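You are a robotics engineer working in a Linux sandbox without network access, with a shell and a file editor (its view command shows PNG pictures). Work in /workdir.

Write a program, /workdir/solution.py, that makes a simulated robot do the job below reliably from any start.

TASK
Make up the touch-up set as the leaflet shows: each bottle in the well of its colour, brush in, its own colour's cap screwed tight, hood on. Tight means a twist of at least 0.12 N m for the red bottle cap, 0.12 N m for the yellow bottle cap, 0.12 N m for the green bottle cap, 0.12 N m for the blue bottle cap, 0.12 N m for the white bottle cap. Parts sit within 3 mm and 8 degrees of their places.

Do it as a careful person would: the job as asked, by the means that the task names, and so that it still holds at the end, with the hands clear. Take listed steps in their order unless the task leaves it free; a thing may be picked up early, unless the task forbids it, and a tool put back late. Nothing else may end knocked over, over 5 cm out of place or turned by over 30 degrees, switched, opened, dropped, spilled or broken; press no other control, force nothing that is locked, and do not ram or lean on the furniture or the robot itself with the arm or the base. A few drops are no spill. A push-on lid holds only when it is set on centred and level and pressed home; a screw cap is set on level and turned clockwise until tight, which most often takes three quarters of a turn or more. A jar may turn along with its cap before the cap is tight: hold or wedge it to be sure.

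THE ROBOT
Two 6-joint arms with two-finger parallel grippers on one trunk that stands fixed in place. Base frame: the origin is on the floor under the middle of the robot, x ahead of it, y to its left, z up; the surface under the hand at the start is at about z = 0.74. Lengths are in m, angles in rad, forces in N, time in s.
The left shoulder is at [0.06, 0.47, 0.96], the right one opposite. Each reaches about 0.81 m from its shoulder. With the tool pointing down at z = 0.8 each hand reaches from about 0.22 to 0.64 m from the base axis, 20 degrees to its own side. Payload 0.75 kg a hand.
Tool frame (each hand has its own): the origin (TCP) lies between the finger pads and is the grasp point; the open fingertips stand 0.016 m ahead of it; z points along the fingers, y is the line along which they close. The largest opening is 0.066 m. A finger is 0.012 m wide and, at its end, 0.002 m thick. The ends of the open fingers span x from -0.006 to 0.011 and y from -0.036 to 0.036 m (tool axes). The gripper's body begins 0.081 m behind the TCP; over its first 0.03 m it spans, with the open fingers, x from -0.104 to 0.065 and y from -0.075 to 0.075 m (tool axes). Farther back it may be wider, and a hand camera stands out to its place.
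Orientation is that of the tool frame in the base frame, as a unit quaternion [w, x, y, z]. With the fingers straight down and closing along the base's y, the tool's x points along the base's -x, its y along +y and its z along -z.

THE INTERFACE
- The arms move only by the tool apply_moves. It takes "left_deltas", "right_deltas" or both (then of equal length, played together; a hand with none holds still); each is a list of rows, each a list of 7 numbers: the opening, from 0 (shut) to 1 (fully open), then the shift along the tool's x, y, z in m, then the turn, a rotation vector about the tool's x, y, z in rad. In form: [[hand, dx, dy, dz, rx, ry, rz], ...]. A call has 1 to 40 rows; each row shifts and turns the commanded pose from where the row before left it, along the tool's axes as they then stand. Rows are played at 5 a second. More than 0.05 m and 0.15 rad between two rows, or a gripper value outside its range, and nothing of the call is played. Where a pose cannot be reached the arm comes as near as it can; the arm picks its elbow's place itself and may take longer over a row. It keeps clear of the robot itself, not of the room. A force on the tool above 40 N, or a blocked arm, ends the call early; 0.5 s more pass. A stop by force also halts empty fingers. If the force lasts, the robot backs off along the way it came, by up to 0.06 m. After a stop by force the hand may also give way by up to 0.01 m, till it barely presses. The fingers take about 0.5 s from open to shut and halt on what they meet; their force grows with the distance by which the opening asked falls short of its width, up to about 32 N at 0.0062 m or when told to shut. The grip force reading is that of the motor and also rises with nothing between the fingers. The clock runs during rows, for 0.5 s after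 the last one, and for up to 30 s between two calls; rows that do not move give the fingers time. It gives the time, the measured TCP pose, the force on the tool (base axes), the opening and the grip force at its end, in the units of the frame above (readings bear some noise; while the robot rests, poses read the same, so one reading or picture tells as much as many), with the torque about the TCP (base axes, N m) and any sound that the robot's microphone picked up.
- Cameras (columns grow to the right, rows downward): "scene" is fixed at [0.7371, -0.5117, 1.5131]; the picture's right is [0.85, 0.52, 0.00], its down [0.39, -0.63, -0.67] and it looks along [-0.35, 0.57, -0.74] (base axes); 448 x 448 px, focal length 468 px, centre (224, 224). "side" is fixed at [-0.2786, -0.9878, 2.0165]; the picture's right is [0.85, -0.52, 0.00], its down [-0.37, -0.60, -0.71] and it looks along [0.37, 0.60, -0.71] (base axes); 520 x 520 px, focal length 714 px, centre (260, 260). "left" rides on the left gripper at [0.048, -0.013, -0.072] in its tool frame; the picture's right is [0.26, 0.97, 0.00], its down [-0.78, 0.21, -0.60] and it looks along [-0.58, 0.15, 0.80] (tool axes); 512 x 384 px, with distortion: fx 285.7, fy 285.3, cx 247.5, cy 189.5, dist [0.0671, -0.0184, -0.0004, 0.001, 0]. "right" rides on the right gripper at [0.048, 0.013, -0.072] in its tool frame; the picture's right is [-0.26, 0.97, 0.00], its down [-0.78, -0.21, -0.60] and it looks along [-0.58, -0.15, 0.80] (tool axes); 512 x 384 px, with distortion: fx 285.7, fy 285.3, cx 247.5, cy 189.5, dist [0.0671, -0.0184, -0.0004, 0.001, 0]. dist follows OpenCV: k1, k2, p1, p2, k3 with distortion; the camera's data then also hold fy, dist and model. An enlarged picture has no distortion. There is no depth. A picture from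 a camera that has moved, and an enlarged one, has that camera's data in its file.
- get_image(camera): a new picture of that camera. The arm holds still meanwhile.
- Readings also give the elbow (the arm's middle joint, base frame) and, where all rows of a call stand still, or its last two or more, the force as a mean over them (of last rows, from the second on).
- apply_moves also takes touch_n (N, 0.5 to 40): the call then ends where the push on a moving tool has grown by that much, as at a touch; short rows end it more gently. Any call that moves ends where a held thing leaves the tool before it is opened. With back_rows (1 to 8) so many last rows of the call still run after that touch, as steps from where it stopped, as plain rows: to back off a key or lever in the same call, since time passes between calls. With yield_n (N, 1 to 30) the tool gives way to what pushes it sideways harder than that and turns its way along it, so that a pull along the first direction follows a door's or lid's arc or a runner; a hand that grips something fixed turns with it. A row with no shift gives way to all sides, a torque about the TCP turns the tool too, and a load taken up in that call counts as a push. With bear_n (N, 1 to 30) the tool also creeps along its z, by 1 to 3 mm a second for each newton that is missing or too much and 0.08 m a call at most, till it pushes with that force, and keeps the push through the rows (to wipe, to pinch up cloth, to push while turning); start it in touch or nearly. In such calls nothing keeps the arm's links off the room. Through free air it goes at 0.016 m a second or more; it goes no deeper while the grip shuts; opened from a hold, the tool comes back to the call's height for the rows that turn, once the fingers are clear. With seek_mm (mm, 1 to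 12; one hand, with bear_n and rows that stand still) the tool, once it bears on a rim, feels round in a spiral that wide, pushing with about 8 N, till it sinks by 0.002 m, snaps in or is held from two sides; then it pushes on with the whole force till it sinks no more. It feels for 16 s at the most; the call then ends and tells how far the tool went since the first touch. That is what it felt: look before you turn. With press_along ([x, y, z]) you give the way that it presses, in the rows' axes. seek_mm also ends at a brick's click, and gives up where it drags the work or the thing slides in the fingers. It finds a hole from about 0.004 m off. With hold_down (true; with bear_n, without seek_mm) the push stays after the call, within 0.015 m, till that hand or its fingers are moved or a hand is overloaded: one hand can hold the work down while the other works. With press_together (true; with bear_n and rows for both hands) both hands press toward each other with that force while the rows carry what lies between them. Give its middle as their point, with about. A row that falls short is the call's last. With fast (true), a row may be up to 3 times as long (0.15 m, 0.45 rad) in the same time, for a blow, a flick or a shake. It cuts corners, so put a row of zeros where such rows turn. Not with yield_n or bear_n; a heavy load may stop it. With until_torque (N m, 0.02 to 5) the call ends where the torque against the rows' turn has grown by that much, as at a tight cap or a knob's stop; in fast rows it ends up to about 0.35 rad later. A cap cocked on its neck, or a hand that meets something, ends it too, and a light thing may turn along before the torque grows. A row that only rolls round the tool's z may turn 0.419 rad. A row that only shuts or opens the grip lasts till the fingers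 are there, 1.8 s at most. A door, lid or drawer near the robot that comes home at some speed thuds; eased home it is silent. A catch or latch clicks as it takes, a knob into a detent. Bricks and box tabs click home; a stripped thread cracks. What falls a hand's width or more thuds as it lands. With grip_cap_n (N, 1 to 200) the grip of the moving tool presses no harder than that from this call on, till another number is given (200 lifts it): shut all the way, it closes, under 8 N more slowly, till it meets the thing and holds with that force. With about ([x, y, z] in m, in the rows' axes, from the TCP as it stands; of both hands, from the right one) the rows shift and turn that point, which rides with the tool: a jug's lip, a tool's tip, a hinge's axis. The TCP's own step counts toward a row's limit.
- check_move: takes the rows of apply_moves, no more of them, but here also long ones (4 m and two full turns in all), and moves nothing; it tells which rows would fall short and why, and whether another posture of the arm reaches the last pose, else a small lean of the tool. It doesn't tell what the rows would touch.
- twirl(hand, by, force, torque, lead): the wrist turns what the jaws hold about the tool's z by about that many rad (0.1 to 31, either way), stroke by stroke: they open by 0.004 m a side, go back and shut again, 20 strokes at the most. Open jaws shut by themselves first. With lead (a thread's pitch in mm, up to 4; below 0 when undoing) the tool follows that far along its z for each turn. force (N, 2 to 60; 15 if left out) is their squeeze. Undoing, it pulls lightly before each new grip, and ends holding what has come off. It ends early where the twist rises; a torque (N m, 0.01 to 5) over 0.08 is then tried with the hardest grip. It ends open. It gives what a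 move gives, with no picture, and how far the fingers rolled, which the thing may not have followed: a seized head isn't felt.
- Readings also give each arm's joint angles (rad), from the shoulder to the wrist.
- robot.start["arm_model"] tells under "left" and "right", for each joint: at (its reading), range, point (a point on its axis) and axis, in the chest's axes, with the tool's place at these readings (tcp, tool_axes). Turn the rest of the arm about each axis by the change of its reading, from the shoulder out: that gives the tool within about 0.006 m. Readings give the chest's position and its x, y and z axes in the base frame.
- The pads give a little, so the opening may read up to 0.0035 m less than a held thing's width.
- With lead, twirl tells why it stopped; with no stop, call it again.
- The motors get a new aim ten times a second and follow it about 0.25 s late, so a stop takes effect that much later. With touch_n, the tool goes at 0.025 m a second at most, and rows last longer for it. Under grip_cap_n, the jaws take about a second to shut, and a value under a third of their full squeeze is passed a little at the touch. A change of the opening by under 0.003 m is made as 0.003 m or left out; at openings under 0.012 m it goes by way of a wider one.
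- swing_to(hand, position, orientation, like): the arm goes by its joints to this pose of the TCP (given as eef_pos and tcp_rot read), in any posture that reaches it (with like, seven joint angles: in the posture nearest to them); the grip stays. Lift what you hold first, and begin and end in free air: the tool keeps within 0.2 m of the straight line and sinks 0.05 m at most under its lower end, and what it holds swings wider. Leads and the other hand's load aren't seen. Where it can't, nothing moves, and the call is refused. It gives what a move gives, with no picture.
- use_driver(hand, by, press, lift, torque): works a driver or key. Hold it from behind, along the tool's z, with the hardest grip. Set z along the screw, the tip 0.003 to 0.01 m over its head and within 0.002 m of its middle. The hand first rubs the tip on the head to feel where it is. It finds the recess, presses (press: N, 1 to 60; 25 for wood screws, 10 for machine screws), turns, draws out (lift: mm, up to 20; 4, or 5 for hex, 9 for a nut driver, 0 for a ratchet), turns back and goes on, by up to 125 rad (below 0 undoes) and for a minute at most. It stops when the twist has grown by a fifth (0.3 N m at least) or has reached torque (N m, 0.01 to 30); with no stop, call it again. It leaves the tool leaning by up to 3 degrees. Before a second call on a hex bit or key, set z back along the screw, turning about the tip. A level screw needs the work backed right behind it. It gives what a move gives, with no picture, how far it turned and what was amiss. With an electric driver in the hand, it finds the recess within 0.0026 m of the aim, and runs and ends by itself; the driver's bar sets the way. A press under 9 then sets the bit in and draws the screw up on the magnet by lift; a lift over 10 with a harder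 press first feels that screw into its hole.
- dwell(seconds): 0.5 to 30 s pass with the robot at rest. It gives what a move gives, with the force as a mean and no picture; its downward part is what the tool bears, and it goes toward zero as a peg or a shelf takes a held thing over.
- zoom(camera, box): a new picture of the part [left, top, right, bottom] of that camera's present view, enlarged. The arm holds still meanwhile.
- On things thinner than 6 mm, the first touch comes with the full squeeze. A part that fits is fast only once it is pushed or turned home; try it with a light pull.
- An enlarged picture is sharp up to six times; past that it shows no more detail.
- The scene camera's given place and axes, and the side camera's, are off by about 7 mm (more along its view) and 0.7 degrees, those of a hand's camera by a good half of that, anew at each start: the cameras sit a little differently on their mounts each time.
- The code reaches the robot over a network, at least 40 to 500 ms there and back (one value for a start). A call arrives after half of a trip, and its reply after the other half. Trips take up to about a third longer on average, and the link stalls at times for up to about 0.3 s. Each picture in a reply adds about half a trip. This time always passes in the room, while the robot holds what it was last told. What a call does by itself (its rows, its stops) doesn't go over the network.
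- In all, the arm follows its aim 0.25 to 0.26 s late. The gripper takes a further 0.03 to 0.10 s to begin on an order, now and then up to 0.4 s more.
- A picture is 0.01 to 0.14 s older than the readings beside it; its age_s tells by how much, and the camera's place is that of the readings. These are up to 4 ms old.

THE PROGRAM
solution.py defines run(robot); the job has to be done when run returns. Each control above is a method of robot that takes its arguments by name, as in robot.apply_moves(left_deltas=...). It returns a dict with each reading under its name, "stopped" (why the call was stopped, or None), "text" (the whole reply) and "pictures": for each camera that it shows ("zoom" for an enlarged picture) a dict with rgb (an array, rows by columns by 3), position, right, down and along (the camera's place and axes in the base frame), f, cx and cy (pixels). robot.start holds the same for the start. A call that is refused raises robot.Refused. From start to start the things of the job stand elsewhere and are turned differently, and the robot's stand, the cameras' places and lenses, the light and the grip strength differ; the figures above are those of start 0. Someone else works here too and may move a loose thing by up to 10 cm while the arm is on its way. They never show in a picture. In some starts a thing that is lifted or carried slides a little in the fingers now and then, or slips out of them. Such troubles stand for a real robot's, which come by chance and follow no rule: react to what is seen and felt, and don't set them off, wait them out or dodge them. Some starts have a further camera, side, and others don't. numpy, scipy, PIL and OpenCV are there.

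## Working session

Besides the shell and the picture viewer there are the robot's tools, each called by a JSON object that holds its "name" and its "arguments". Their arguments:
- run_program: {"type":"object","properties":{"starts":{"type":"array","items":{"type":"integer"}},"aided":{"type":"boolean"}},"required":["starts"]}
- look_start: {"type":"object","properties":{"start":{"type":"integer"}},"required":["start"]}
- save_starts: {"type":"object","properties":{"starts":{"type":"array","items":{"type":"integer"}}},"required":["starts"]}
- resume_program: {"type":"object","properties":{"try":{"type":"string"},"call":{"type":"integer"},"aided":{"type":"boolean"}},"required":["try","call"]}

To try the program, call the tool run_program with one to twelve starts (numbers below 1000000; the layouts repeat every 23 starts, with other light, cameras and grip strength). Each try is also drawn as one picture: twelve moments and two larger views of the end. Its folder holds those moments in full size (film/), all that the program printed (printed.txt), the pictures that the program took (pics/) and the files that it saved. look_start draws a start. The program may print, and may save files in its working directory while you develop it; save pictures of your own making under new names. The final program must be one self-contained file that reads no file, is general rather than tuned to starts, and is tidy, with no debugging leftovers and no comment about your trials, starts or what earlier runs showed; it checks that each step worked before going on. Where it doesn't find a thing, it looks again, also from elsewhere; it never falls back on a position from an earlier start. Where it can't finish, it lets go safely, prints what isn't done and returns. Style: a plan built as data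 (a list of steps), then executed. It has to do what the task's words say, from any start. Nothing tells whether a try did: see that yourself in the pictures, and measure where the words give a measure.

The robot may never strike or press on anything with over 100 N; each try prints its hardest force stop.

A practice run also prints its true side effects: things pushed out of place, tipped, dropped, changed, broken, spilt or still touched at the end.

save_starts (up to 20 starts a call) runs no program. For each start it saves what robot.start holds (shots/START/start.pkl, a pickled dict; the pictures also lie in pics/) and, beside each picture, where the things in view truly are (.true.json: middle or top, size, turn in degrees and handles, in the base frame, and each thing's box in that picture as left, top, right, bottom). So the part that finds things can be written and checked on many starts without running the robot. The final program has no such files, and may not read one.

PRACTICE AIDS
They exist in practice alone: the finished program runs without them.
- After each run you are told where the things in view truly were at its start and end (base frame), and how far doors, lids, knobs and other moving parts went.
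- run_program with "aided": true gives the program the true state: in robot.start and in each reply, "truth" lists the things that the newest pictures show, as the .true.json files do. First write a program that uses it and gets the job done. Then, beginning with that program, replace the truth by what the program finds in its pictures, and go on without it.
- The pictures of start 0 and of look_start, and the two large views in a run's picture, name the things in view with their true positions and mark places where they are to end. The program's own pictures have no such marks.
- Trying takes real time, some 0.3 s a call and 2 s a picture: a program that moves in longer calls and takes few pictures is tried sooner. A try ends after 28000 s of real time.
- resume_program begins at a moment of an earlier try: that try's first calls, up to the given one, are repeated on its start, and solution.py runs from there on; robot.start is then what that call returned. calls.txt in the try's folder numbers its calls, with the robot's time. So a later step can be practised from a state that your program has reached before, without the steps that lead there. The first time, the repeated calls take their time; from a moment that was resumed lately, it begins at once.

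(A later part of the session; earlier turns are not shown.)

```bash
cd /workdir && cat src/62_finding.py src/63_marks.py src/65_survey.py
```

```text
# ---------------------------------------------------------------- finding things by their colours

LOOK_NAMES = COLOURS + ('dark',)
UNKNOWN = 255
GRID = 5 * MM
SURE = 0.7                      # the merit of a match that needs no closer look

# Points within each kind, and the look that they have where it isn't the thing's own colour.
PROBES = {'bottle': [(corners((-12, 0, 12), (-12, 0, 12), (-25, -12, 2, 15)), None), (ring(6, 24, 4), 'white')],
          'cap': [(np.vstack([ring(10.5, z, 8) for z in (-11, 0, 11)]), None)],
          'brush': [(np.vstack([ring(5.5, 17, 5), ring(5.5, 25, 5), corners((0,), (0,), np.arange(-13, 12, 4))]), None),
                    (corners((0,), (0,), np.arange(-24, -16, 1.3)), 'dark')],
          'hood': [(corners((-4.5, 4.5), (-22, -11, 0, 11, 22), (35, 46)), None)]}
# Points just outside each kind.
SHELLS = {'bottle': np.vstack([corners((-21, 21), (-10, 10), (-18, 12)), corners((-10, 10), (-21, 21), (-18, 12))]),
          'cap': np.vstack([ring(19, -7, 6), ring(19, 9, 6), ring(6, 20, 2), ring(6, -20, 2)]),
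          'brush': np.vstack([ring(13, 21, 6), ring(8, -4, 4), ring(3, 33, 2)]),
          'hood': np.vstack([corners((-14, 14), (-18, 0, 18), (44,)), corners((0,), (-33, 33), (40, 46)), corners((0,), (-15, 15), (57,))])}
CORES = {'bottle': -5, 'cap': 0, 'brush': 21, 'hood': 40.5}       # the height of each kind's thickest part on its axis, mm
CORE_SIZES = {'bottle': 15, 'cap': 12, 'brush': 6.5, 'hood': 7}    # and its radius
# The ways in which each kind rests on a level top: the lean of its axis (degrees), and the height of its middle (mm).
STANCES = {'bottle': ((0, 28.5), (90, 15)), 'cap': ((0, 13.5), (90, 13)), 'brush': ((90, 8), (180, 27)), 'hood': ((0, 49.5), (90, 28))}


def ramp(values, low, high):
    return np.clip((values - low) / (high - low), 0, 1)


def backdrop(tone, ground):
    """The tones of a ground round each pixel, leaving out what stands on it."""
    size = ground.shape[::-1]
    small, known = (cv2.resize(np.float32(image), (size[0] // 8, size[1] // 8), interpolation=cv2.INTER_AREA) for image in (tone, ground))
    known = known > 0.95
    if not known.any():
        return np.full_like(tone, np.nan)
    mean = usual = np.median(small[known], 0)
    for _ in range(3):
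        weight = np.float32(known / (1 + (((small - mean) / (0.3, 0.08, 0.08)) ** 2).sum(-1)) ** 2)[..., None]
        mean = (cv2.GaussianBlur(small * weight, (0, 0), 5) + 1e-4 * usual) / (cv2.GaussianBlur(weight, (0, 0), 5)[..., None] + 1e-4)
    return cv2.resize(mean, size)


def classify(view, tray):
    """How much each pixel has each of the looks, in per cent; UNKNOWN where the bench itself might have that look."""
    tone = tones(view.rgb)
    light, redness, yellowness = np.moveaxis(tone, -1, 0)
    hidden, leaflet, case = view.cover(view.screens, 4), view.cover([(LEAFLET, tray)]), view.cover([(piece, tray) for piece in TRAY], 2)
    board, table, free = view.cover([(BOARD, tray)], -1), view.cover([(TABLE, tray)], -3), ~(hidden | leaflet | case)
    wood, grey = backdrop(tone, board & free), backdrop(tone, table & ~board & free)
    clipped = view.rgb.max(-1) > 248
    warmth = np.maximum(wood[..., 1] + wood[..., 2], 0.3 * ~clipped)
    on_wood = ramp((redness + yellowness) / np.where(warmth > 0.06, warmth, np.nan), 0.8, 0.45)
    on_wood *= ramp(light - wood[..., 0] - 0.35 * case, -0.6, -0.35)
    headroom = np.minimum(tones(np.full(3, 255.0))[0] - grey[..., 0], 0.25)
    on_grey = ramp((light - grey[..., 0]) / np.where(headroom > 0.06, headroom, np.nan), 0.15, 0.8)
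    plain = ramp(np.hypot(redness, yellowness), 0.3, 0.2)
    looks = np.stack([plain * np.where(board, on_wood, np.where(table, on_grey, np.nan)),
                      ramp(yellowness, -0.15, -0.3), ramp(np.minimum(-redness, yellowness), 0.03, 0.18),
                      ramp(yellowness - 0.5 * redness, 0.27, 0.42) * ramp(redness, -0.12, -0.04), ramp(redness, 0.3, 0.5),
                      plain * ramp(light - np.where(table & ~board & free, grey[..., 0], wood[..., 0]), -0.2, -0.5)], -1)
    strips = view.cover([(piece, tray) for piece in TRAY if piece.facing is not None], 2)
    looks[(view.rgb[..., :2].min(-1) > 243) & (looks[..., 3] < 0.5), 3] = np.nan
    looks[hidden] = looks[leaflet | strips, :-1] = looks[case, -1] = np.nan
    return np.nan_to_num(looks * 100, nan=UNKNOWN).astype(np.uint8)


class Evidence:
    """What a set of views tells of the looks of points in space."""

    def __init__(self, world, views):
        self.views, self.tray = views, world.tray
        self.looks = [classify(view, world.tray) for view in views]
        self.depths = [view.depths([(piece, world.tray) for piece in BENCH if piece.planes is not None]) for view in views]
        for thing in world.things:
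            self.explain(thing)
        axes = np.meshgrid(np.arange(-0.235, 0.16, GRID), np.arange(-0.5, 0.53, GRID), np.arange(-0.038, 0.085, GRID), indexing='ij')
        self.grid = carry(world.tray, np.stack(axes, -1))
        self.filled = self(self.grid)

    def explain(self, thing):
        """Count the pixels on a thing that has been found for no other."""
        for view, looks in zip(self.views, self.looks):
            if thing.kind == 'hood':
                looks[view.cover(thing.solids(), 2), LOOK_NAMES.index('white')] = UNKNOWN
            looks[view.cover([solid for solid in thing.solids() if solid[0].look], 2)] = UNKNOWN

    def near(self, point):
        """The same, of only the views that show what lies round a point."""
        part = copy.copy(self)
        keep = [k for k, view in enumerate(self.views) if view.sees(point + corners(*[(-25, 25)] * 3)).any()]
        part.views, part.looks, part.depths = ([column[k] for k in keep] for column in (self.views, self.looks, self.depths))
        return part

    def __call__(self, points):
        """For each point and look, the share of the views in which it has that look; less where few show it."""
        flat = points.reshape(-1, 3)
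        total, count = np.zeros((2, len(flat), len(LOOK_NAMES)), np.float32)
        for view, looks, depths in zip(self.views, self.looks, self.depths):
            pixels, depth = view.project(flat)
            seen = np.flatnonzero(view.inside(pixels))
            columns, rows = (pixels[seen] + 0.5).astype(int).T
            values, depth = looks[rows, columns], depth[seen]
            sharpness = np.minimum(view.f * MM / np.maximum(depth, 0.02), 1) ** 2 * (depth < depths[rows, columns] + MM)
            weight = np.float32(sharpness)[:, None] * (values != UNKNOWN)
            total[seen] += weight * values
            count[seen] += weight
        return (total / (count + 0.15) / 100).reshape(*points.shape[:-1], -1)

    def score(self, kind, colour, poses):
        """How well a thing of this kind and colour would match the views in each pose (0 to 1).
        Glare and labels look white, so that counts in part for any colour."""
        points = np.vstack([points for points, _ in PROBES[kind]] + [SHELLS[kind]])
        looks = np.array([LOOK_NAMES.index(look or colour) for points, look in PROBES[kind] for _ in points])
        shares = self(points @ poses[:, :3, :3].transpose(0, 2, 1) + poses[:, None, :3, 3])
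        inner = shares[:, np.arange(len(looks)), looks] * (1 + shares[:, :len(looks), 0] * (looks > 0))
        return np.minimum(inner, 1).mean(1) - 0.5 * shares[:, len(looks):, looks[0]].mean(1)

    def cores(self, kind, colour):
        """Points at which the thickest part of such a thing may lie, the likeliest first."""
        look, size = LOOK_NAMES.index(colour), CORE_SIZES[kind]
        full = ndimage.gaussian_filter(self.filled[..., look], 0.55 * size * MM / GRID, mode='constant')
        peaks = self.grid[(full == ndimage.maximum_filter(full, 3)) & (full > 0.12)]
        inner, outer = (self(peaks[:, None] + points)[..., look].mean(1)
                        for points in (corners(*[(-0.5 * size, 0.5 * size)] * 3), ring(1.9 * size + 2, 0, 8)))
        heights = np.array([height + np.cos(lean * DEG) * CORES[kind] for lean, height in STANCES[kind]]) * MM
        aloft = abs((peaks[:, 2] - ground_under(self.tray, peaks))[:, None] - heights).min(1)
        rank = inner - 0.7 * outer - 0.3 * ramp(aloft, 0.008, 0.025)
        cores = []
        for k in np.argsort(-rank):
            if inner[k] > 0.15 and len(cores) < 12 and all(length(peaks[k] - core) > 0.015 for core in cores):
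                cores.append(peaks[k])
        return cores


def ground_under(tray, points):
    return np.where(BOARD.distance(carry(inv(tray), points) * (1, 1, 0) + BOARD.middle * Z) < 0, BOARD_Z, TABLE_Z)


def rest_poses(tray, kind, core):
    """Poses in which a thing would rest on the board or the table with its core over this point."""
    rots = [(yaw[:3, :3] @ turn(Y * lean * DEG), height) for lean, height in STANCES[kind] for yaw in YAWS[::3 if lean == 90 else 5]]
    return np.array([frame(rot, (*(core - rot[:, 2] * CORES[kind] * MM)[:2], ground_under(tray, core) + height * MM)) for rot, height in rots])


def spread_about(thing, point, shifts, turns, axes=np.eye(3)):
    """The spread of a thing that may shift, and turn about a point on its axis (mm)."""
    lever = np.eye(6)
    lever[:3, 3:] = np.cross(thing[:3, 2] * point * MM, np.eye(3)).T
    return lever @ spread_of(shifts, turns, axes) @ lever.T


def climb(evidence, kind, colour, poses, freedom):
    """Better each pose's match by ever narrower random nudges. Returns those that end apart, best first, with their scores."""
    dice, count = np.random.default_rng(0), len(poses)
    for size in (1, 0.8, 0.6, 0.45, 0.3, 0.2):
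        trials = np.repeat(poses, 20, 0)
        deltas = dice.normal(size=(len(trials), 6)) * freedom * size * np.repeat((0.6 * CORE_SIZES[kind] * MM, 20 * DEG), 3)
        deltas[::20] = 0
        core = trials[:, :3, 2] * CORES[kind] * MM
        trials[:, :3, :3] = Rotation.from_rotvec(deltas[:, 3:]).as_matrix() @ trials[:, :3, :3]
        trials[:, :3, 3] += deltas[:, :3] + core - trials[:, :3, 2] * CORES[kind] * MM
        scores = evidence.score(kind, colour, trials).reshape(count, -1)
        poses, scores = trials[scores.argmax(1) + 20 * np.arange(count)], scores.max(1)
    kept = []
    for k in np.argsort(-scores):
        if all(poses[k, :3, 2] @ pose[:3, 2] < 0.95 or length(gap(pose, poses[k])[:3]) > 0.006 for pose, _ in kept):
            kept.append((poses[k], scores[k]))
    return kept


def best_views(views, thing, solids, most=5):
    """The views that show a thing largest."""
    points = carry(thing.pose, PROBES[thing.kind][0][0])
    worth = np.array([view.sees(points, solids).mean() * min(view.f * MM / length(view.eye - thing.at), 2) for view in views])
    return [views[k] for k in np.argsort(-worth)[:most] if worth[k] > 0.25]


def matches(world, evidence, kind, colour, cores, resting):
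    """Things that match the views with their cores near these points, resting level or anyhow, each with its merit (0 to 1)."""
    guesses, solids = [], world.solids(opaque=True)
    rocks = kind == 'brush'
    for core in cores:
        part = evidence.near(core)
        if resting:
            poses, freedom = rest_poses(world.tray, kind, core), (1, 1, 0.3 * rocks, 0.4 * rocks, 0.4 * rocks, 1)
        else:
            poses = np.array([frame(rot, core - rot[:, 2] * CORES[kind] * MM) for rot in Rotation.random(300, random_state=0).as_matrix()])
            poses, freedom = poses[np.argsort(-part.score(kind, colour, poses))[:12]], 1
        guesses += [(score, pose, part) for pose, score in climb(part, kind, colour, poses, freedom)[:4]]
    for score, pose, part in sorted(guesses, key=lambda guess: -guess[0])[:6]:
        if score > 0.2:
            thing = Thing(kind, colour, pose)
            sizes = (2.5, 8) if not resting or rocks else ((3, 3, 1), (1, 1, 10))
            fit = fit_shape(thing.shape, pose, best_views(part.views, thing, solids), spread_about(pose, CORES[kind], *sizes), solids)
            thing.pose = fit.pose
            yield thing, 0.5 * part.score(kind, colour, fit.pose[None])[0] + 0.6 * fit.support * min(fit.count / 40, 1)


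def find(world, evidence, kind, colour):
    """The best match for a thing, if there is a passable one, and its merit."""
    cores = evidence.cores(kind, colour)
    best, most, log = None, 0.45, []
    for some, resting in ((cores[:2], True), (cores[2:], True), (cores[:4], False)):
        for thing, merit in matches(world, evidence, kind, colour, some, resting):
            merit -= 0.07 * (not resting)
            log.append(merit)
            if merit > most:
                best, most = thing, merit
            if most > 0.76:
                break
        if most > SURE:
            break
    TRACE('find', None, (), f'{colour} {kind} {most:.2f} of ' + ' '.join(f'{m:.2f}' for m in log))
    return best, most


INVENTORY = ([('bottle', colour) for colour in COLOURS[1:]] + [('cap', colour) for colour in COLOURS[1:]]
             + [('hood', 'dark'), ('bottle', 'white'), ('cap', 'white')] + [('brush', 'white')] * len(COLOURS))


def missing(world):
    wanted = list(INVENTORY)
    for thing in world.things:
        wanted.remove((thing.kind, thing.colour))
    return wanted


def find_things(world, views):
    """Look through the views for each thing whose place isn't known. Returns those found, each with its merit."""
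    evidence, found = Evidence(world, views), []
    for kind, colour in missing(world):
        thing, merit = find(world, evidence, kind, colour)
        if thing:
            world.things.append(thing)
            evidence.explain(thing)
            found.append((thing, merit))
    return found
# ---------------------------------------------------------------- which way round a bottle or a cap is

def label_shows(view, pose, solids):
    """How plainly a view shows two lines of print on a bottle's -y side (over 1 for sure); not a number where it can't."""
    heights = np.arange(-6, 13.1, 0.5)
    points = carry(pose, corners(np.arange(-7, 8, 2), (-15,), heights)).reshape(8, -1, 3)
    if pose[:3, 1] @ unit(view.eye - pose[:3, 3]) > -0.2 or view.sees(points[::3, ::6].reshape(-1, 3), solids).mean() < 0.95:
        return np.nan
    pixels = view.project(points)[0]
    light = tones(view.sample(pixels).mean(0))[:, 0]
    paper, upper, between, lower, foot = (np.interp(z + np.arange(-3, 4) / 2, heights, light) for z in (10, 7, 3.3, -0.5, -3.6))
    shows = np.minimum(np.minimum(paper, between) - upper, np.minimum(between, foot) - lower).max() / 0.04
    sharpness = abs(np.linalg.det([(pixels[:, -1] - pixels[:, 0]).mean(0), unit((pixels[-1] - pixels[0]).mean(0))])) / np.ptp(heights)
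    return shows if shows > 1 or sharpness > 0.8 else np.nan


def mouth_shows(view, pose, solids, end=-13.5, radius=11.7):
    """How plainly a view shows a hollow in a cap's end, or in another with this z and radius (over 1 for sure);
    not a number where it can't."""
    way = carry(inv(pose), view.eye)
    inner, rim = carry(pose, ring(0.34 * radius, end, 12)), carry(pose, ring(radius, end, 12))
    if unit(way)[2] * np.sign(end) < 0.35 or view.f * MM / length(way) < 0.7 or view.sees(np.vstack([inner, rim]), solids).mean() < 0.8:
        return np.nan
    inner, rim = (tones(view.sample(view.project(points)[0]))[:, 0] for points in (inner, rim))
    return (np.percentile(rim, 60) - np.percentile(inner, 60)) / 0.5


# For each kind with a mark: the test, the way that the mark faces, and the turns that leave its outline as it was.
MARKS = {'bottle': (label_shows, -Y, YAWS[::6]), 'cap': (mouth_shows, -Z, [np.eye(4), spin(X * np.pi)])}


def orient(world, thing, views):
    """Turn a thing's pose the right way round, looking at the sides that the views don't show until its mark is seen."""
    test, facing, turns = MARKS[thing.kind]
    solids, shows = world.solids(thing, opaque=True), np.full(len(turns), np.nan)

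    def more_views():
        yield from ((view, thing.pose) for view in views)
        for camera in world.fixed_cameras:
            yield refitted(world.gaze(camera, carry(thing.pose, SKINS[thing.kind] * 1.6)))
        for k in np.argsort(np.nan_to_num(shows, nan=-9)):
            way = -(thing.pose @ turns[k])[:3, :3] @ facing
            arm = world.approach(thing.at, 0.2, unit(way * (1, 1, 0)), 0.65 * length(way[:2]), 0.6) if way[2] < 0.7 else None
            if arm:
                yield refitted(world.look(arm, carry(thing.pose, SKINS[thing.kind] * 1.6)))

    def refitted(view):
        return view, fit_shape(thing.shape, thing.pose, [view], spread_of(1.2, 1), solids).pose

    for count, (view, pose) in enumerate(more_views(), 1):
        shows = np.fmax(shows, [test(view, pose @ by, solids) for by in turns])
        thing.oriented = (shows > 1).any() or thing.kind == 'cap' and (shows < 0.6).any()
        if thing.oriented and count >= len(views):
            break
    TRACE('orient', None, (), f'{thing.name} {shows.round(1)} after {count - len(views)}')
    thing.pose = thing.pose @ turns[np.nan_to_num(shows, nan=0.95).argmax()]
# ---------------------------------------------------------------- looking round

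# Views for the left hand, mirrored for the right: the point looked at (tray frame, mm), from how far (m),
# along which heading (degrees) and how far from straight down (rad).
TOUR = [((0, 50), 0.30, -35, 0.50), ((0, 70), 0.23, 0, 0.45), ((-10, 70), 0.22, -60, 0.15), ((0, 40), 0.26, -90, 0.65),
        ((-130, 170), 0.28, -110, 0.45), ((-170, 390), 0.28, -90, 0.25), ((-180, 280), 0.30, 0, 0.15),
        ((-90, 380), 0.26, 20, 0.50), ((30, 400), 0.28, -60, 0.25), ((-40, 200), 0.28, 0, 0.60)]
CLOSE_TOUR = [((x, y), 0.23, -50 * (k % 3), 0.3) for k, (y, x) in enumerate(itertools.product((50, 180, 310, 430), (-190, -65, 60)))]


def guess_tray(view):
    """The pose in which the tray's row of colour strips shows best."""
    places = np.stack(np.meshgrid(np.arange(0.33, 0.75, 0.003), np.arange(-0.25, 0.3, 0.004), TRAY_Z), -1)[:, :, 0]
    guesses = []
    for yaw in np.arange(-4, 5) * 0.04:
        def tone(xs, k):
            offsets = corners(xs, (k - 2) * WELL_PITCH + np.array([-8, 8]), (0,)) @ turn(Z * yaw).T
            return tones(np.mean([view.sample(view.project(places + offset)[0]) for offset in offsets], 0))

        white, blue, green, yellow, red = (tone((-20, 20), k) - tone((0,), k) for k in range(len(COLOURS)))
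        score = np.clip([white[..., 0], -blue[..., 2], -green[..., 1], yellow[..., 0], yellow[..., 2], red[..., 1]], 0.01, 1).prod(0)
        guesses.append((score.max(), frame(turn(Z * yaw), places.reshape(-1, 3)[score.argmax()])))
    return max(guesses, key=lambda guess: guess[0])[1]


def find_tray(world):
    """Find the tray roughly, with the fixed cameras or else with a hand's."""
    middle = carry(world.tray, corners((-120, 120), (-200, 250), (0,)))

    def views():
        for camera in world.fixed_cameras:
            yield world.gaze(camera, middle)
        for x, arm in itertools.product((0.48, 0.6), world.arms.values()):
            if world.approach(np.array([x, 0.08 * SIDES[arm.side], TRAY_Z]), 0.34, X, arms=[arm]):
                yield world.look(arm)

    for view in views():
        fit = fit_shape(BENCH, guess_tray(view), [view], spread_of((5, 5, 8), (1.5, 1.5, 2)))
        TRACE('find tray', view, [(BENCH, fit.pose)], f'{fit.support:.2f} {fit.count}')
        if fit.support > 0.65 and fit.count > 60:
            world.calibration.guess = world.calibration.tray = frame(turn(Z * heading(fit.pose[:3, 0])), (*fit.pose[:2, 3], TRAY_Z))
            return
    raise Trouble('found no tray')


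def tour(world, stops, pause=0):
    """Take each hand's camera to these stops and return the views."""
    views = []
    for arm, ((x, y), distance, bearing, slant) in itertools.product(world.arms.values(), stops):
        side = SIDES[arm.side]
        if world.approach(carry(world.tray, np.array([x, y * side, -15]) * MM), distance, level(bearing * side * DEG), slant, arms=[arm]):
            if pause:
                world.robot.dwell(seconds=pause)
            views.append(world.look(arm))
            world.sight_tray(views[-1])
    return views


def fixed_views(world):
    """Views of the whole bench from the fixed cameras, each set right by how it shows the tray."""
    views = []
    world.use(None)
    for camera in list(world.fixed_cameras):
        view = world.gaze(camera, carry(world.tray, corners((-130, 40), (-140, 140), (0,))))
        fit = fit_well(BENCH, world.tray, [view], spread_of(14, 0.8), world.screens(), 4)
        TRACE('fixed', view, [(BENCH, fit.pose)], f'{fit.support:.2f} {fit.count}')
        if fit.support > 0.6 and fit.count > 50:
            view.pose = world.fixed_cameras[camera] = world.tray @ inv(fit.pose) @ view.pose
            views += [view] + [world.gaze(camera, carry(world.tray, corners((-220, 130), ys, (-30,))))
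                               for ys in ((-460, -130), (-170, 170), (130, 490))]
        else:
            del world.fixed_cameras[camera]
    return views


def survey(world):
    """Find each thing that is not in its place, looking closer at doubtful ones and from elsewhere for missing ones."""
    world.things, world.unexplored = [thing for thing in world.things if thing.home], [ALL_THINGS]
    views, fixed = tour(world, TOUR), fixed_views(world)
    looked_at, toured_close = [], False
    for rounds_left in (3, 2, 1, 0):
        views = [world.aligned(view) for view in views]
        doubtful = [thing for thing, merit in find_things(world, views + fixed)
                    if merit < (0.55 if not rounds_left or any(length(thing.at - point) < 0.02 for point in looked_at) else SURE)]
        world.things = [thing for thing in world.things if thing not in doubtful]
        if not missing(world) or not rounds_left:
            break
        new = [thing.at for thing in doubtful if all(length(thing.at - point) > 0.02 for point in looked_at)]
        if len(new) < len(missing(world)) and not toured_close:
            views, toured_close = views + tour(world, CLOSE_TOUR, 1), True
        for point in new:
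            views += world.close_views(point, 60)
        looked_at += new
    world.unexplored = []
    for thing in world.loose():
        if thing.kind in MARKS:
            orient(world, thing, views + fixed)
    TRACE('survey', world)


def set_up(world):
    """Find the tray, and how the cameras sit on the hands."""
    for arm in world.arms.values():
        arm.take_aim()
        world.park(arm)
        world.sight_fingers(arm)
    find_tray(world)
```

```bash
cd /workdir && cat src/70_plan.py src/80_hands.py
```

```text
# ---------------------------------------------------------------- choosing grips and relays

@dataclass
class Hold:
    """A way to grip a thing, at any pitch of the hand about the line along which the fingers close."""
    height: float               # mm along the thing's axis
    depth: float                # mm by which the fingertips reach past that
    width: float                # mm
    yaw: float = 0              # degrees by which that line is turned about the axis
    endways: bool = False       # that line lies along the axis
    risk: float = 0             # cost as against the surest grip

    def grip(self, pitch, twist=0):
        """The tool's pose in the thing's frame."""
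        rot = turn(Z * (self.yaw * DEG + twist)) @ turn(X * self.endways * np.pi / 2) @ turn(Y * pitch) @ DOWN
        return frame(rot, Z * self.height * MM) @ shift(np.array([-3, 0, self.depth - 16]) * MM)


HOLDS = {'bottle': [Hold(9, 6, 30, yaw) for yaw in (0, 90, 180, 270)],
         'cap': [Hold(4, 5, 26), Hold(0, 4, 27, endways=True, risk=6)],
         'brush': [Hold(21, 4, 16), *(Hold(height, 5, 4, risk=8) for height in (2, -5, -12)), Hold(21, -3.6, 12, endways=True, risk=34),
                   Hold(0, 4, 54, endways=True, risk=30)],
         'hood': [*(Hold(41, 5, 50 + (skew != 0), yaw + skew, risk=abs(skew) / 2) for yaw in (0, 180) for skew in (0, 11, -11, 19, -19)),
                  *(Hold(41, 5, 14, yaw, risk=4) for yaw in (90, 270))]}
PAD = np.array([3, 0, 11]) * MM     # where things sit between the fingers
SPARE = 4 * MM                      # the least room beside each open finger
GRAZING = 60                        # the least cost of a grip in which a finger may graze something
BACK_OFF = shift(-0.045 * Z)
CAP_WIDTH, STROKE_STEP = 26 * MM, 7.5 * DEG


def grips_of(thing, holds, mount):
    """All tool poses in which the gripper clears the rest of a thing, each with the width gripped and its risk."""
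    found = []
    for hold in holds:
        grips = np.array([hold.grip(k * 7.5 * DEG) for k in range(-24, 24)])
        rest = [solid for solid in thing.solids(np.eye(4)) if solid[0].distance(Z * hold.height * MM) > 0]
        room = clearance(gripper_balls(hold.width * MM, mount), grips, rest)
        found += [(grip, hold.width * MM, hold.risk) for grip in grips[room > -0.0005]]
    return map(np.array, zip(*found))


def likenesses(kind, pose, rolls=(0,)):
    """The poses that can't be told from this one; of a lying round thing, those with y level or rolled by so many degrees."""
    if kind == 'bottle':
        return pose[None]
    if kind == 'hood':
        return pose @ YAWS[::12]
    if abs(pose[2, 2]) > 0.95:
        return pose @ YAWS
    return np.concatenate([pose @ spin(Z * (np.arctan2(pose[2, 1], pose[2, 0]) + roll * DEG)) @ YAWS[::12] for roll in rolls])


def posture_cost(arm, tools):
    """How awkward the arm is in each of these tool poses."""
    joints = arm.joints_at(tools)
    room = room_to_limits(joints)
    cost = 5 * (1 + tools[..., 2, 2]) + 15 * np.maximum(0.2 - room, 0) + 0.15 * abs(np.nan_to_num(joints[..., 5]))
    return np.where(room > 0.02, cost, np.inf)


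def crowding_cost(arm, tools, opening, solids):
    """How near the gripper comes to the solids in each of these tool poses, and on its way in and out."""
    balls = gripper_balls(opening, arm.mount)
    tips, rest = (np.vstack([some, some - (0, 0, 0.02, 0)]) for some in (balls[balls[:, 2] > 0.008], balls[balls[:, 2] <= 0.008]))
    rest = np.vstack([rest, balls[balls[:, 3] > 0] + (*BACK_OFF[:3, 3], 0)])
    near, far = clearance(tips, tools, solids, 0.008), clearance(rest, tools, solids, 0.012)
    cost = 3 * (1 - near / 0.008) ** 2 + 12 * (1 - far / 0.012) ** 2 + (far < 0.002) * (GRAZING - 8000 * far + 16)
    return np.where((near > -0.001) & (far > -0.0015), cost, np.inf)


def free_spots(world, thing):
    """Places on the board with room round them, spread over it."""
    border = 15 * (thing.kind == 'hood')
    grid = carry(world.tray, corners(np.arange(border - 172, 100 - border, 15), np.arange(border - 330, 331 - border, 15), (-30,)))
    standing = [solid for solid in world.solids(thing) if carry(solid[1], solid[0].points)[:, 2].max() > BOARD_Z + 0.004]
    room = clearance(np.array([(0, 0, 0.005, 0), (0, 0, 0.03, 0)]), [shift(point) for point in grid], standing, 0.06)
    spots = []
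    for k in np.argsort(0.03 * grid[:, 0] + 0.01 * abs(grid[:, 1]) - room):
        if room[k] > 0.032 and all(length(grid[k] - spot) > 0.055 for spot in spots):
            spots.append(grid[k])
    return spots


def relay_places(world, thing):
    """Ways to leave a thing on the board for a new grip, each with its likenesses."""
    heights = dict(STANCES[thing.kind])
    stances = [shift(Z * heights[0] * MM)] if 0 in heights else []
    if not stances or thing.axis[2] < 0.7:
        flat = frame(turn(Y * np.pi / 2), np.array([-HOLDS[thing.kind][0].height, 0, heights[90]]) * MM)
        stances += list(flat @ YAWS[::6]) if thing.kind == 'bottle' else [flat]
    kinds = []
    for stance in stances:
        alike = len(likenesses(thing.kind, stance))
        kinds += [likenesses(thing.kind, yaw @ stance) for yaw in (YAWS[:1] if alike == 24 else YAWS[::2])]
    return [shift(spot) @ poses for spot in free_spots(world, thing) for poses in kinds]


@dataclass
class Leg:
    """One carry of a thing in one grip."""
    arm: Arm
    grip: np.ndarray
    width: float
    start: np.ndarray
    end: np.ndarray
    last: bool
    cost: float                 # of this leg and those after it
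    skew: np.ndarray            # the turn that the fingers give the thing as they shut, in its own frame
    slack: float = 0            # by how much that makes it narrower than `width`

    def tool(self, pose):
        return pose @ self.skew @ self.grip


def plan_leg(world, thing, goal=None, holds=None):
    """The first leg of the easiest way to get a thing to its goal, if need be by way of relays on the board.
    With no goal, any free place on the board will do."""
    goals = [] if goal is None else [likenesses(thing.kind, goal)]
    places = [likenesses(thing.kind, thing.pose, (0, 13, -13))] + goals + relay_places(world, thing)
    numbers = np.arange(len(places))
    final = numbers == 1 if goals else numbers > 0
    poses, place = np.concatenate(places), np.repeat(numbers, [len(p) for p in places])
    firsts = np.searchsorted(place, numbers)
    arms, solids = list(world.arms.values()), world.solids(thing)
    grips, widths, risks = grips_of(thing, holds or HOLDS[thing.kind], arms[0].mount)
    upward = poses[:, 2, :3]
    rows, columns = np.nonzero((abs(upward @ grips[:, :3, 1].T) < 0.26) & (upward @ grips[:, :3, 2].T < -0.42))
    cost = np.full((len(poses), 2, len(grips)), np.inf, np.float32)
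    for a, arm in enumerate(arms):
        cost[rows, a, columns] = posture_cost(arm, poses[rows] @ grips[columns]) + risks[columns] / 2
    load = np.c_[SKINS[thing.kind], np.zeros(len(SKINS[thing.kind]))]
    checked = set()

    def check(p, a):
        """Add the costs of crowding at one place for one arm."""
        checked.add((p, a))
        rows, columns = np.nonzero(np.isfinite(cost[:, a]) & (place == p)[:, None])
        tools = poses[rows] @ grips[columns]
        extra = np.where(np.isfinite(posture_cost(arms[a], tools @ BACK_OFF) + posture_cost(arms[a], raised(tools, 0.03))), 0, np.inf)
        for width in np.unique(widths[columns]):
            same = widths[columns] == width
            extra[same] += crowding_cost(arms[a], tools[same], width + 2 * SPARE, solids)
        if p > len(goals) and len(rows):
            room = clearance(load, [raised(poses[rows[0]], z) for z in (0.015, 0.03, 0.045)], solids, 0.015).min()
            extra += 600 * (0.015 - room) if room > 0.006 else np.inf
        cost[rows, a, columns] += extra

    for p, a in itertools.product(range(1 + len(goals)), range(2)):
        check(p, a)
    while True:
        left = np.where(final, 0, np.inf)
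        for _ in range(4):
            onward = cost + np.where(place == 0, np.inf, left[place])[:, None, None].astype(np.float32)
            total = cost + onward.min(0) + 10
            left = np.minimum(left, np.minimum.reduceat(total.min((1, 2)), firsts))
        if not np.isfinite(left[0]):
            raise Cornered
        legs, p = [], 0
        while not final[p]:
            k, a, g = np.unravel_index(total[place == p].argmin(), total[place == p].shape)
            legs.append((a, g, firsts[p] + k, onward[:, a, g].argmin()))
            p = place[legs[-1][3]]
        new = {(place[k], a) for a, _, *ends in legs for k in ends} - checked
        if not new:
            a, g, start, end = legs[0]
            TRACE('plan', None, (), f'{thing.name} {left[0]:.1f} ' + ' | '.join(f'{arms[a].side} w{widths[g] / MM:.0f} tilt{np.arccos(-(poses[s] @ grips[g])[2, 2]) / DEG:.0f}>{np.arccos(-(poses[e] @ grips[g])[2, 2]) / DEG:.0f} to {poses[e][:3, 3].round(3)}' for a, g, s, e in legs) + f' checks {len(checked)}')
            return Leg(arms[a], grips[g], widths[g], poses[start], poses[end], len(legs) == 1, left[0], np.eye(4))
        for p, a in new:
            check(p, a)


def legs_askew(world, brush):
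    """Legs to a relay in which the fingers come askew at a brush's stem, and turn it square as they shut."""
    for angle, height, way in itertools.product(np.array([25, 45, 60]) * DEG, (-3, -10), (1, -1)):
        turned = Thing(brush.kind, brush.colour, spin(Z * way * angle, carry(brush.pose, Z * height * MM)) @ brush.pose)
        with contextlib.suppress(Cornered):
            leg = plan_leg(world, turned, holds=[Hold(height, 5, 4 / np.cos(angle) + 8 * np.tan(angle), risk=15 * angle)])
            yield replace(leg, start=brush.pose, last=False, skew=inv(brush.pose) @ leg.start, slack=leg.width - 4 * MM)


def best_leg(world, thing, goal):
    legs = []
    with contextlib.suppress(Cornered):
        legs.append(plan_leg(world, thing, goal))
    if thing.kind == 'brush' and all(leg.cost > GRAZING for leg in legs):
        legs += legs_askew(world, thing)
    if not legs:
        raise Cornered(f'no grip gets the {thing.name} to its place')
    return min(legs, key=lambda leg: leg.cost)


def plan_strokes(world, cap):
    """The arm, and its grips from first to last, for the longest clockwise stroke on a cap that sits on its bottle."""
    best, solids = (0, None, None), world.solids(cap)
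    for arm, pitch in itertools.product(world.arms.values(), np.arange(-7, 8) * 7.5 * DEG):
        grips = np.array([HOLDS['cap'][0].grip(pitch, -k * STROKE_STEP) for k in range(48)])
        tools = cap.pose @ grips
        cost = posture_cost(arm, tools) + posture_cost(arm, tools @ BACK_OFF) * 0.01
        fit = np.isfinite(cost)
        if fit.any():
            cost[fit] += crowding_cost(arm, tools[fit], CAP_WIDTH + 2 * SPARE, solids)
        for first in np.flatnonzero(np.isfinite(cost)):
            span = np.arange(first, first + 28) % 48
            worth = np.arange(28) / (8 + np.arange(28)) / (10 + np.maximum.accumulate(cost[span]))
            if worth.max() > best[0]:
                best = worth.max(), arm, grips[span[:worth.argmax() + 1]]
    if best[1] is None:
        raise Trouble(f'no room to turn the {cap.name}')
    return best[1:]
# ---------------------------------------------------------------- picking up and putting down

def locate(world, thing, views, reach=7, tries=2):
    """Fit a thing that rests on the bench to the views, within about `reach` mm of where it was. Returns whether it is there."""
    rocks, core = thing.kind == 'brush' and abs(thing.axis[2]) < 0.9, CORES[thing.kind]
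    spread = spread_about(thing.pose, core, (reach, reach, 1), (0.7 + 2.3 * rocks, 0.7 + 2.3 * rocks, reach * 1.5))
    guesses = [spin(unit(np.cross(thing.axis, Z)) * rock * DEG, carry(thing.pose, core * MM * Z)) @ thing.pose for rock in (0, 8, -8)[:1 + 2 * rocks]]
    solids = world.solids(thing, opaque=True) + world.loads()
    fit = max((fit_well(thing.shape, guess, views, spread, solids, tries) for guess in guesses), key=lambda fit: fit.support + fit.hold)
    TRACE('locate', views[-1], [(thing.shape, fit.pose)], f'{thing.name} {fit.support:.2f} {fit.count} {fit.hold:.2f} {(gap(thing.pose, fit.pose) / (MM, MM, MM, DEG, DEG, DEG)).round(1)}')
    good = fit.support > 0.55 and fit.count > 20
    if good:
        thing.pose = fit.pose
    return good


def look_at(world, arm, thing, room=1.5):
    return world.look(arm, carry(thing.pose if thing.in_hand is None else arm.pose @ thing.in_hand, SKINS[thing.kind] * room))


def sight_load(world, arm):
    """See how the held thing sits in the fingers; it may have slid there."""
    thing = arm.held
    view = look_at(world, arm, thing)
    guess, lever = view.tool @ thing.in_hand, np.eye(6)
    lever[:3, 3:] = np.cross(carry(view.tool, PAD) - guess[:3, 3], np.eye(3)).T
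    shape, fits = SHAPES[thing.kind]('shaded') if thing.colour == 'white' else thing.shape, []
    for slid, turned in ((2, 5), (5, 15)):
        spread = lever @ spread_of((slid, 0.4, slid), (1, turned, 1), view.tool[:3, :3]) @ lever.T
        if thing.kind == 'hood':
            spread = spread_of((1, 1, 2 * slid), (0.3, 0.3, 2))
        fits.append(fit_well(shape, guess, [view], spread, tries=1 + 4 * len(fits)))
        if fits[0].support > 0.7:
            break
    fit = fits[-1] if fits[-1].support > fits[0].support + 0.1 else fits[0]
    TRACE('load', view, [(shape, fit.pose)], f'{thing.name} {fit.support:.2f} {fit.count} {len(fits)} {(gap(thing.in_hand, inv(view.tool) @ fit.pose) / (MM, MM, MM, DEG, DEG, DEG)).round(1)}')
    if fit.support > 0.5 and fit.count > 15:
        thing.in_hand = inv(view.tool) @ fit.pose


def roomy_opening(world, arm, tool, thing, width):
    """The opening that keeps the fingers clearest of both a thing and its neighbours."""
    spares = SPARE + np.array([0, 1, 2, 4]) * MM
    solids = [solid for solid in world.solids(thing) if solid[0] not in (BOARD, TABLE)]
    room = [clearance(gripper_balls(width + 2 * spare, arm.mount), tool, solids)[0] for spare in spares]
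    return min(width + 2 * spares[np.minimum(spares, room).argmax()], FULL_OPENING)


def hover(world, thing, leg):
    """Take the hand to just before its grip and look at the thing. Returns whether it lies as planned."""
    arm = leg.arm
    world.use(arm)
    thing.pose = leg.start
    arm.opening = min(leg.width + 0.018, FULL_OPENING)
    world.travel(arm, leg.tool(thing.pose) @ BACK_OFF)
    if not locate(world, thing, [look_at(world, arm, thing)], tries=4):
        world.robot.dwell(seconds=1.5)
        seen = locate(world, thing, [look_at(world, arm, thing, 2.5)], 12, 10)
        if not seen and all(length(thing.at - point) > 0.005 for point in world.blind_spots):
            world.blind_spots.append(thing.at)
            raise Trouble(f'the {thing.name} is not where it was')
    moved = gap(leg.tool(leg.start), leg.tool(thing.pose))
    return length(moved[:3]) < 0.005 and length(moved[3:]) < 9 * DEG


def take(world, thing, leg):
    """Put the fingers round a thing and shut them."""
    arm, goal = leg.arm, leg.tool(thing.pose)
    opening = arm.opening = roomy_opening(world, arm, goal, thing, leg.width)
    arm.slide(goal @ shift(-0.018 * Z))
    arm.slide(shift(0.4 * (carry(goal, -0.018 * Z) - arm.pose[:3, 3])) @ goal, 0.01)
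    TRACE('at grip', None, (), (gap(arm.pose, goal) / (MM, MM, MM, DEG, DEG, DEG)).round(1))
    arm.grip(0)
    TRACE('take', None, (), f'{thing.name} width {arm.width / MM:.1f} of {leg.width / MM:.1f} open {opening / MM:.0f}')
    if not max(leg.width - leg.slack - 5 * MM, 0.8 * MM) < arm.width < leg.width - leg.slack + 3 * MM:
        arm.grip(opening)
        raise Trouble(f'missed the {thing.name}')
    in_hand = inv(arm.pose) @ thing.pose @ leg.skew
    middle = carry(in_hand @ leg.grip, PAD)
    squared = spin(swing((in_hand @ leg.grip)[:3, 1], Y), middle)
    arm.held, arm.held_width, thing.in_hand, thing.home = thing, arm.width, shift(-middle[1] * Y) @ squared @ in_hand, None


def lift(world, arm):
    """Raise the held thing till it is clear, first drawing it out if it lies under the rack."""
    balls, start = world.balls(arm), arm.pose
    solids = [solid for solid in world.solids() if solid[0] not in (BOARD, TABLE)]

    def room(way, solids):
        poses = [shift(way * share + 0.003 * Z) @ start for share in (0.25, 0.6, 1)] + [shift(way + Z * z) @ start for z in (0.014, 0.027, 0.04)]
        return clearance(balls, poses, solids, 0.003).min() if np.isfinite(arm.joints_at(poses)).all() else -1

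    way = 0 * Z
    if arm.held.kind != 'hood' and -1 < room(way, [(RACK_BAR, world.tray)]) < 0.003:
        ways = [way] + [level(bearing) * size for size in (0.012, 0.025, 0.045, 0.06) for bearing in np.arange(12) * np.pi / 6]
        way = max(ways, key=lambda way: room(way, solids) - 0.04 * length(way))
        TRACE('draw out', None, (), f'{(way / MM).round()} {room(way, solids) / MM:.1f}')
        arm.slide(shift(way + 0.004 * Z) @ start, 0.01)
    tops = [top for top in (shift(way + Z * z) @ start for z in (0.02, 0.04, 0.07, 0.1)) if np.isfinite(arm.joints_at(top)).all()]
    if tops:
        arm.slide(next((top for top in tops[1:] if clearance(balls[balls[:, 3] == 0], top, solids)[0] > 0), tops[-1]))


def release(world, arm):
    """Open the fingers and draw them back."""
    thing = arm.held
    thing.pose = arm.pose @ thing.in_hand
    arm.held = thing.in_hand = None
    arm.grip(roomy_opening(world, arm, arm.pose, thing, arm.held_width + 1.5 * MM))
    arm.slide(arm.pose @ BACK_OFF)


def put_down(world, arm, pose):
    thing = arm.held
    world.travel(arm, raised(pose, 0.03) @ inv(thing.in_hand))
    sight_load(world, arm)
    goal = pose @ inv(thing.in_hand)
    arm.slide(raised(goal, 0.006))
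    arm.slide(goal, 0.006, force=-0.5 * Z)
    TRACE('down', None, (), (gap(arm.pose, goal) / (MM, MM, MM, DEG, DEG, DEG)).round(1))
    release(world, arm)
    thing.pose = pose


def fetch(world, thing, goal=None):
    """Take a thing up in a grip that suits its goal. Returns the arm and the pose in which it is to arrive."""
    for _ in range(8):
        leg = best_leg(world, thing, goal)
        if hover(world, thing, leg):
            take(world, thing, leg)
            lift(world, leg.arm)
            if leg.last:
                return leg.arm, leg.end
            put_down(world, leg.arm, leg.end)
    raise Trouble(f'found no grip for the {thing.name}')


def effort(world, thing, goal=None):
    try:
        return plan_leg(world, thing, goal).cost
    except Cornered:
        return np.inf


def effort_with(world, thing, other, pose):
    """How hard it would be to take a thing up if another stood in this pose."""
    pose, other.pose = other.pose, pose
    cost = effort(world, thing)
    other.pose = pose
    return cost


def make_way(world, thing, seat):
    """Set aside the loose things that corner this one, and those that it would corner from its seat."""
    others = sorted((other for other in world.loose() if other is not thing), key=lambda other: length(other.at - thing.at))
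    for other in others:
        in_way = (length(other.at - thing.at) < 0.15 and (cost := effort(world, thing)) > GRAZING
                  and effort_with(world, thing, other, raised(other.pose, -1)) < cost - 20)
        walled_in = (other.kind != 'hood' and length(other.at - seat[:3, 3]) < 0.12
                     and effort_with(world, other, thing, seat) > effort(world, other) + 6)
        if in_way or walled_in:
            TRACE('set aside', None, (), f'{other.name} {in_way} {walled_in}')
            put_down(world, *fetch(world, other))


def free_hand(world, arm):
    """Put back what a hand holds, and draw its fingers out from among the things."""
    if arm.held:
        arm.note(world.robot.dwell(seconds=0.6))
    if arm.held and arm.width > 0.4 * arm.held_width:
        with contextlib.suppress(Trouble):
            lift(world, arm)
            put_down(world, arm, arm.held.pose)
    if arm.held:
        arm.held.in_hand, arm.held = None, None
    if arm.opening == 0:
        arm.grip(arm.width + 2 * SPARE + 4 * MM)
    if arm.pose[2, 3] < TRAY_Z + 0.09:
        with contextlib.suppress(Trouble):
            arm.slide(arm.pose @ BACK_OFF)
```

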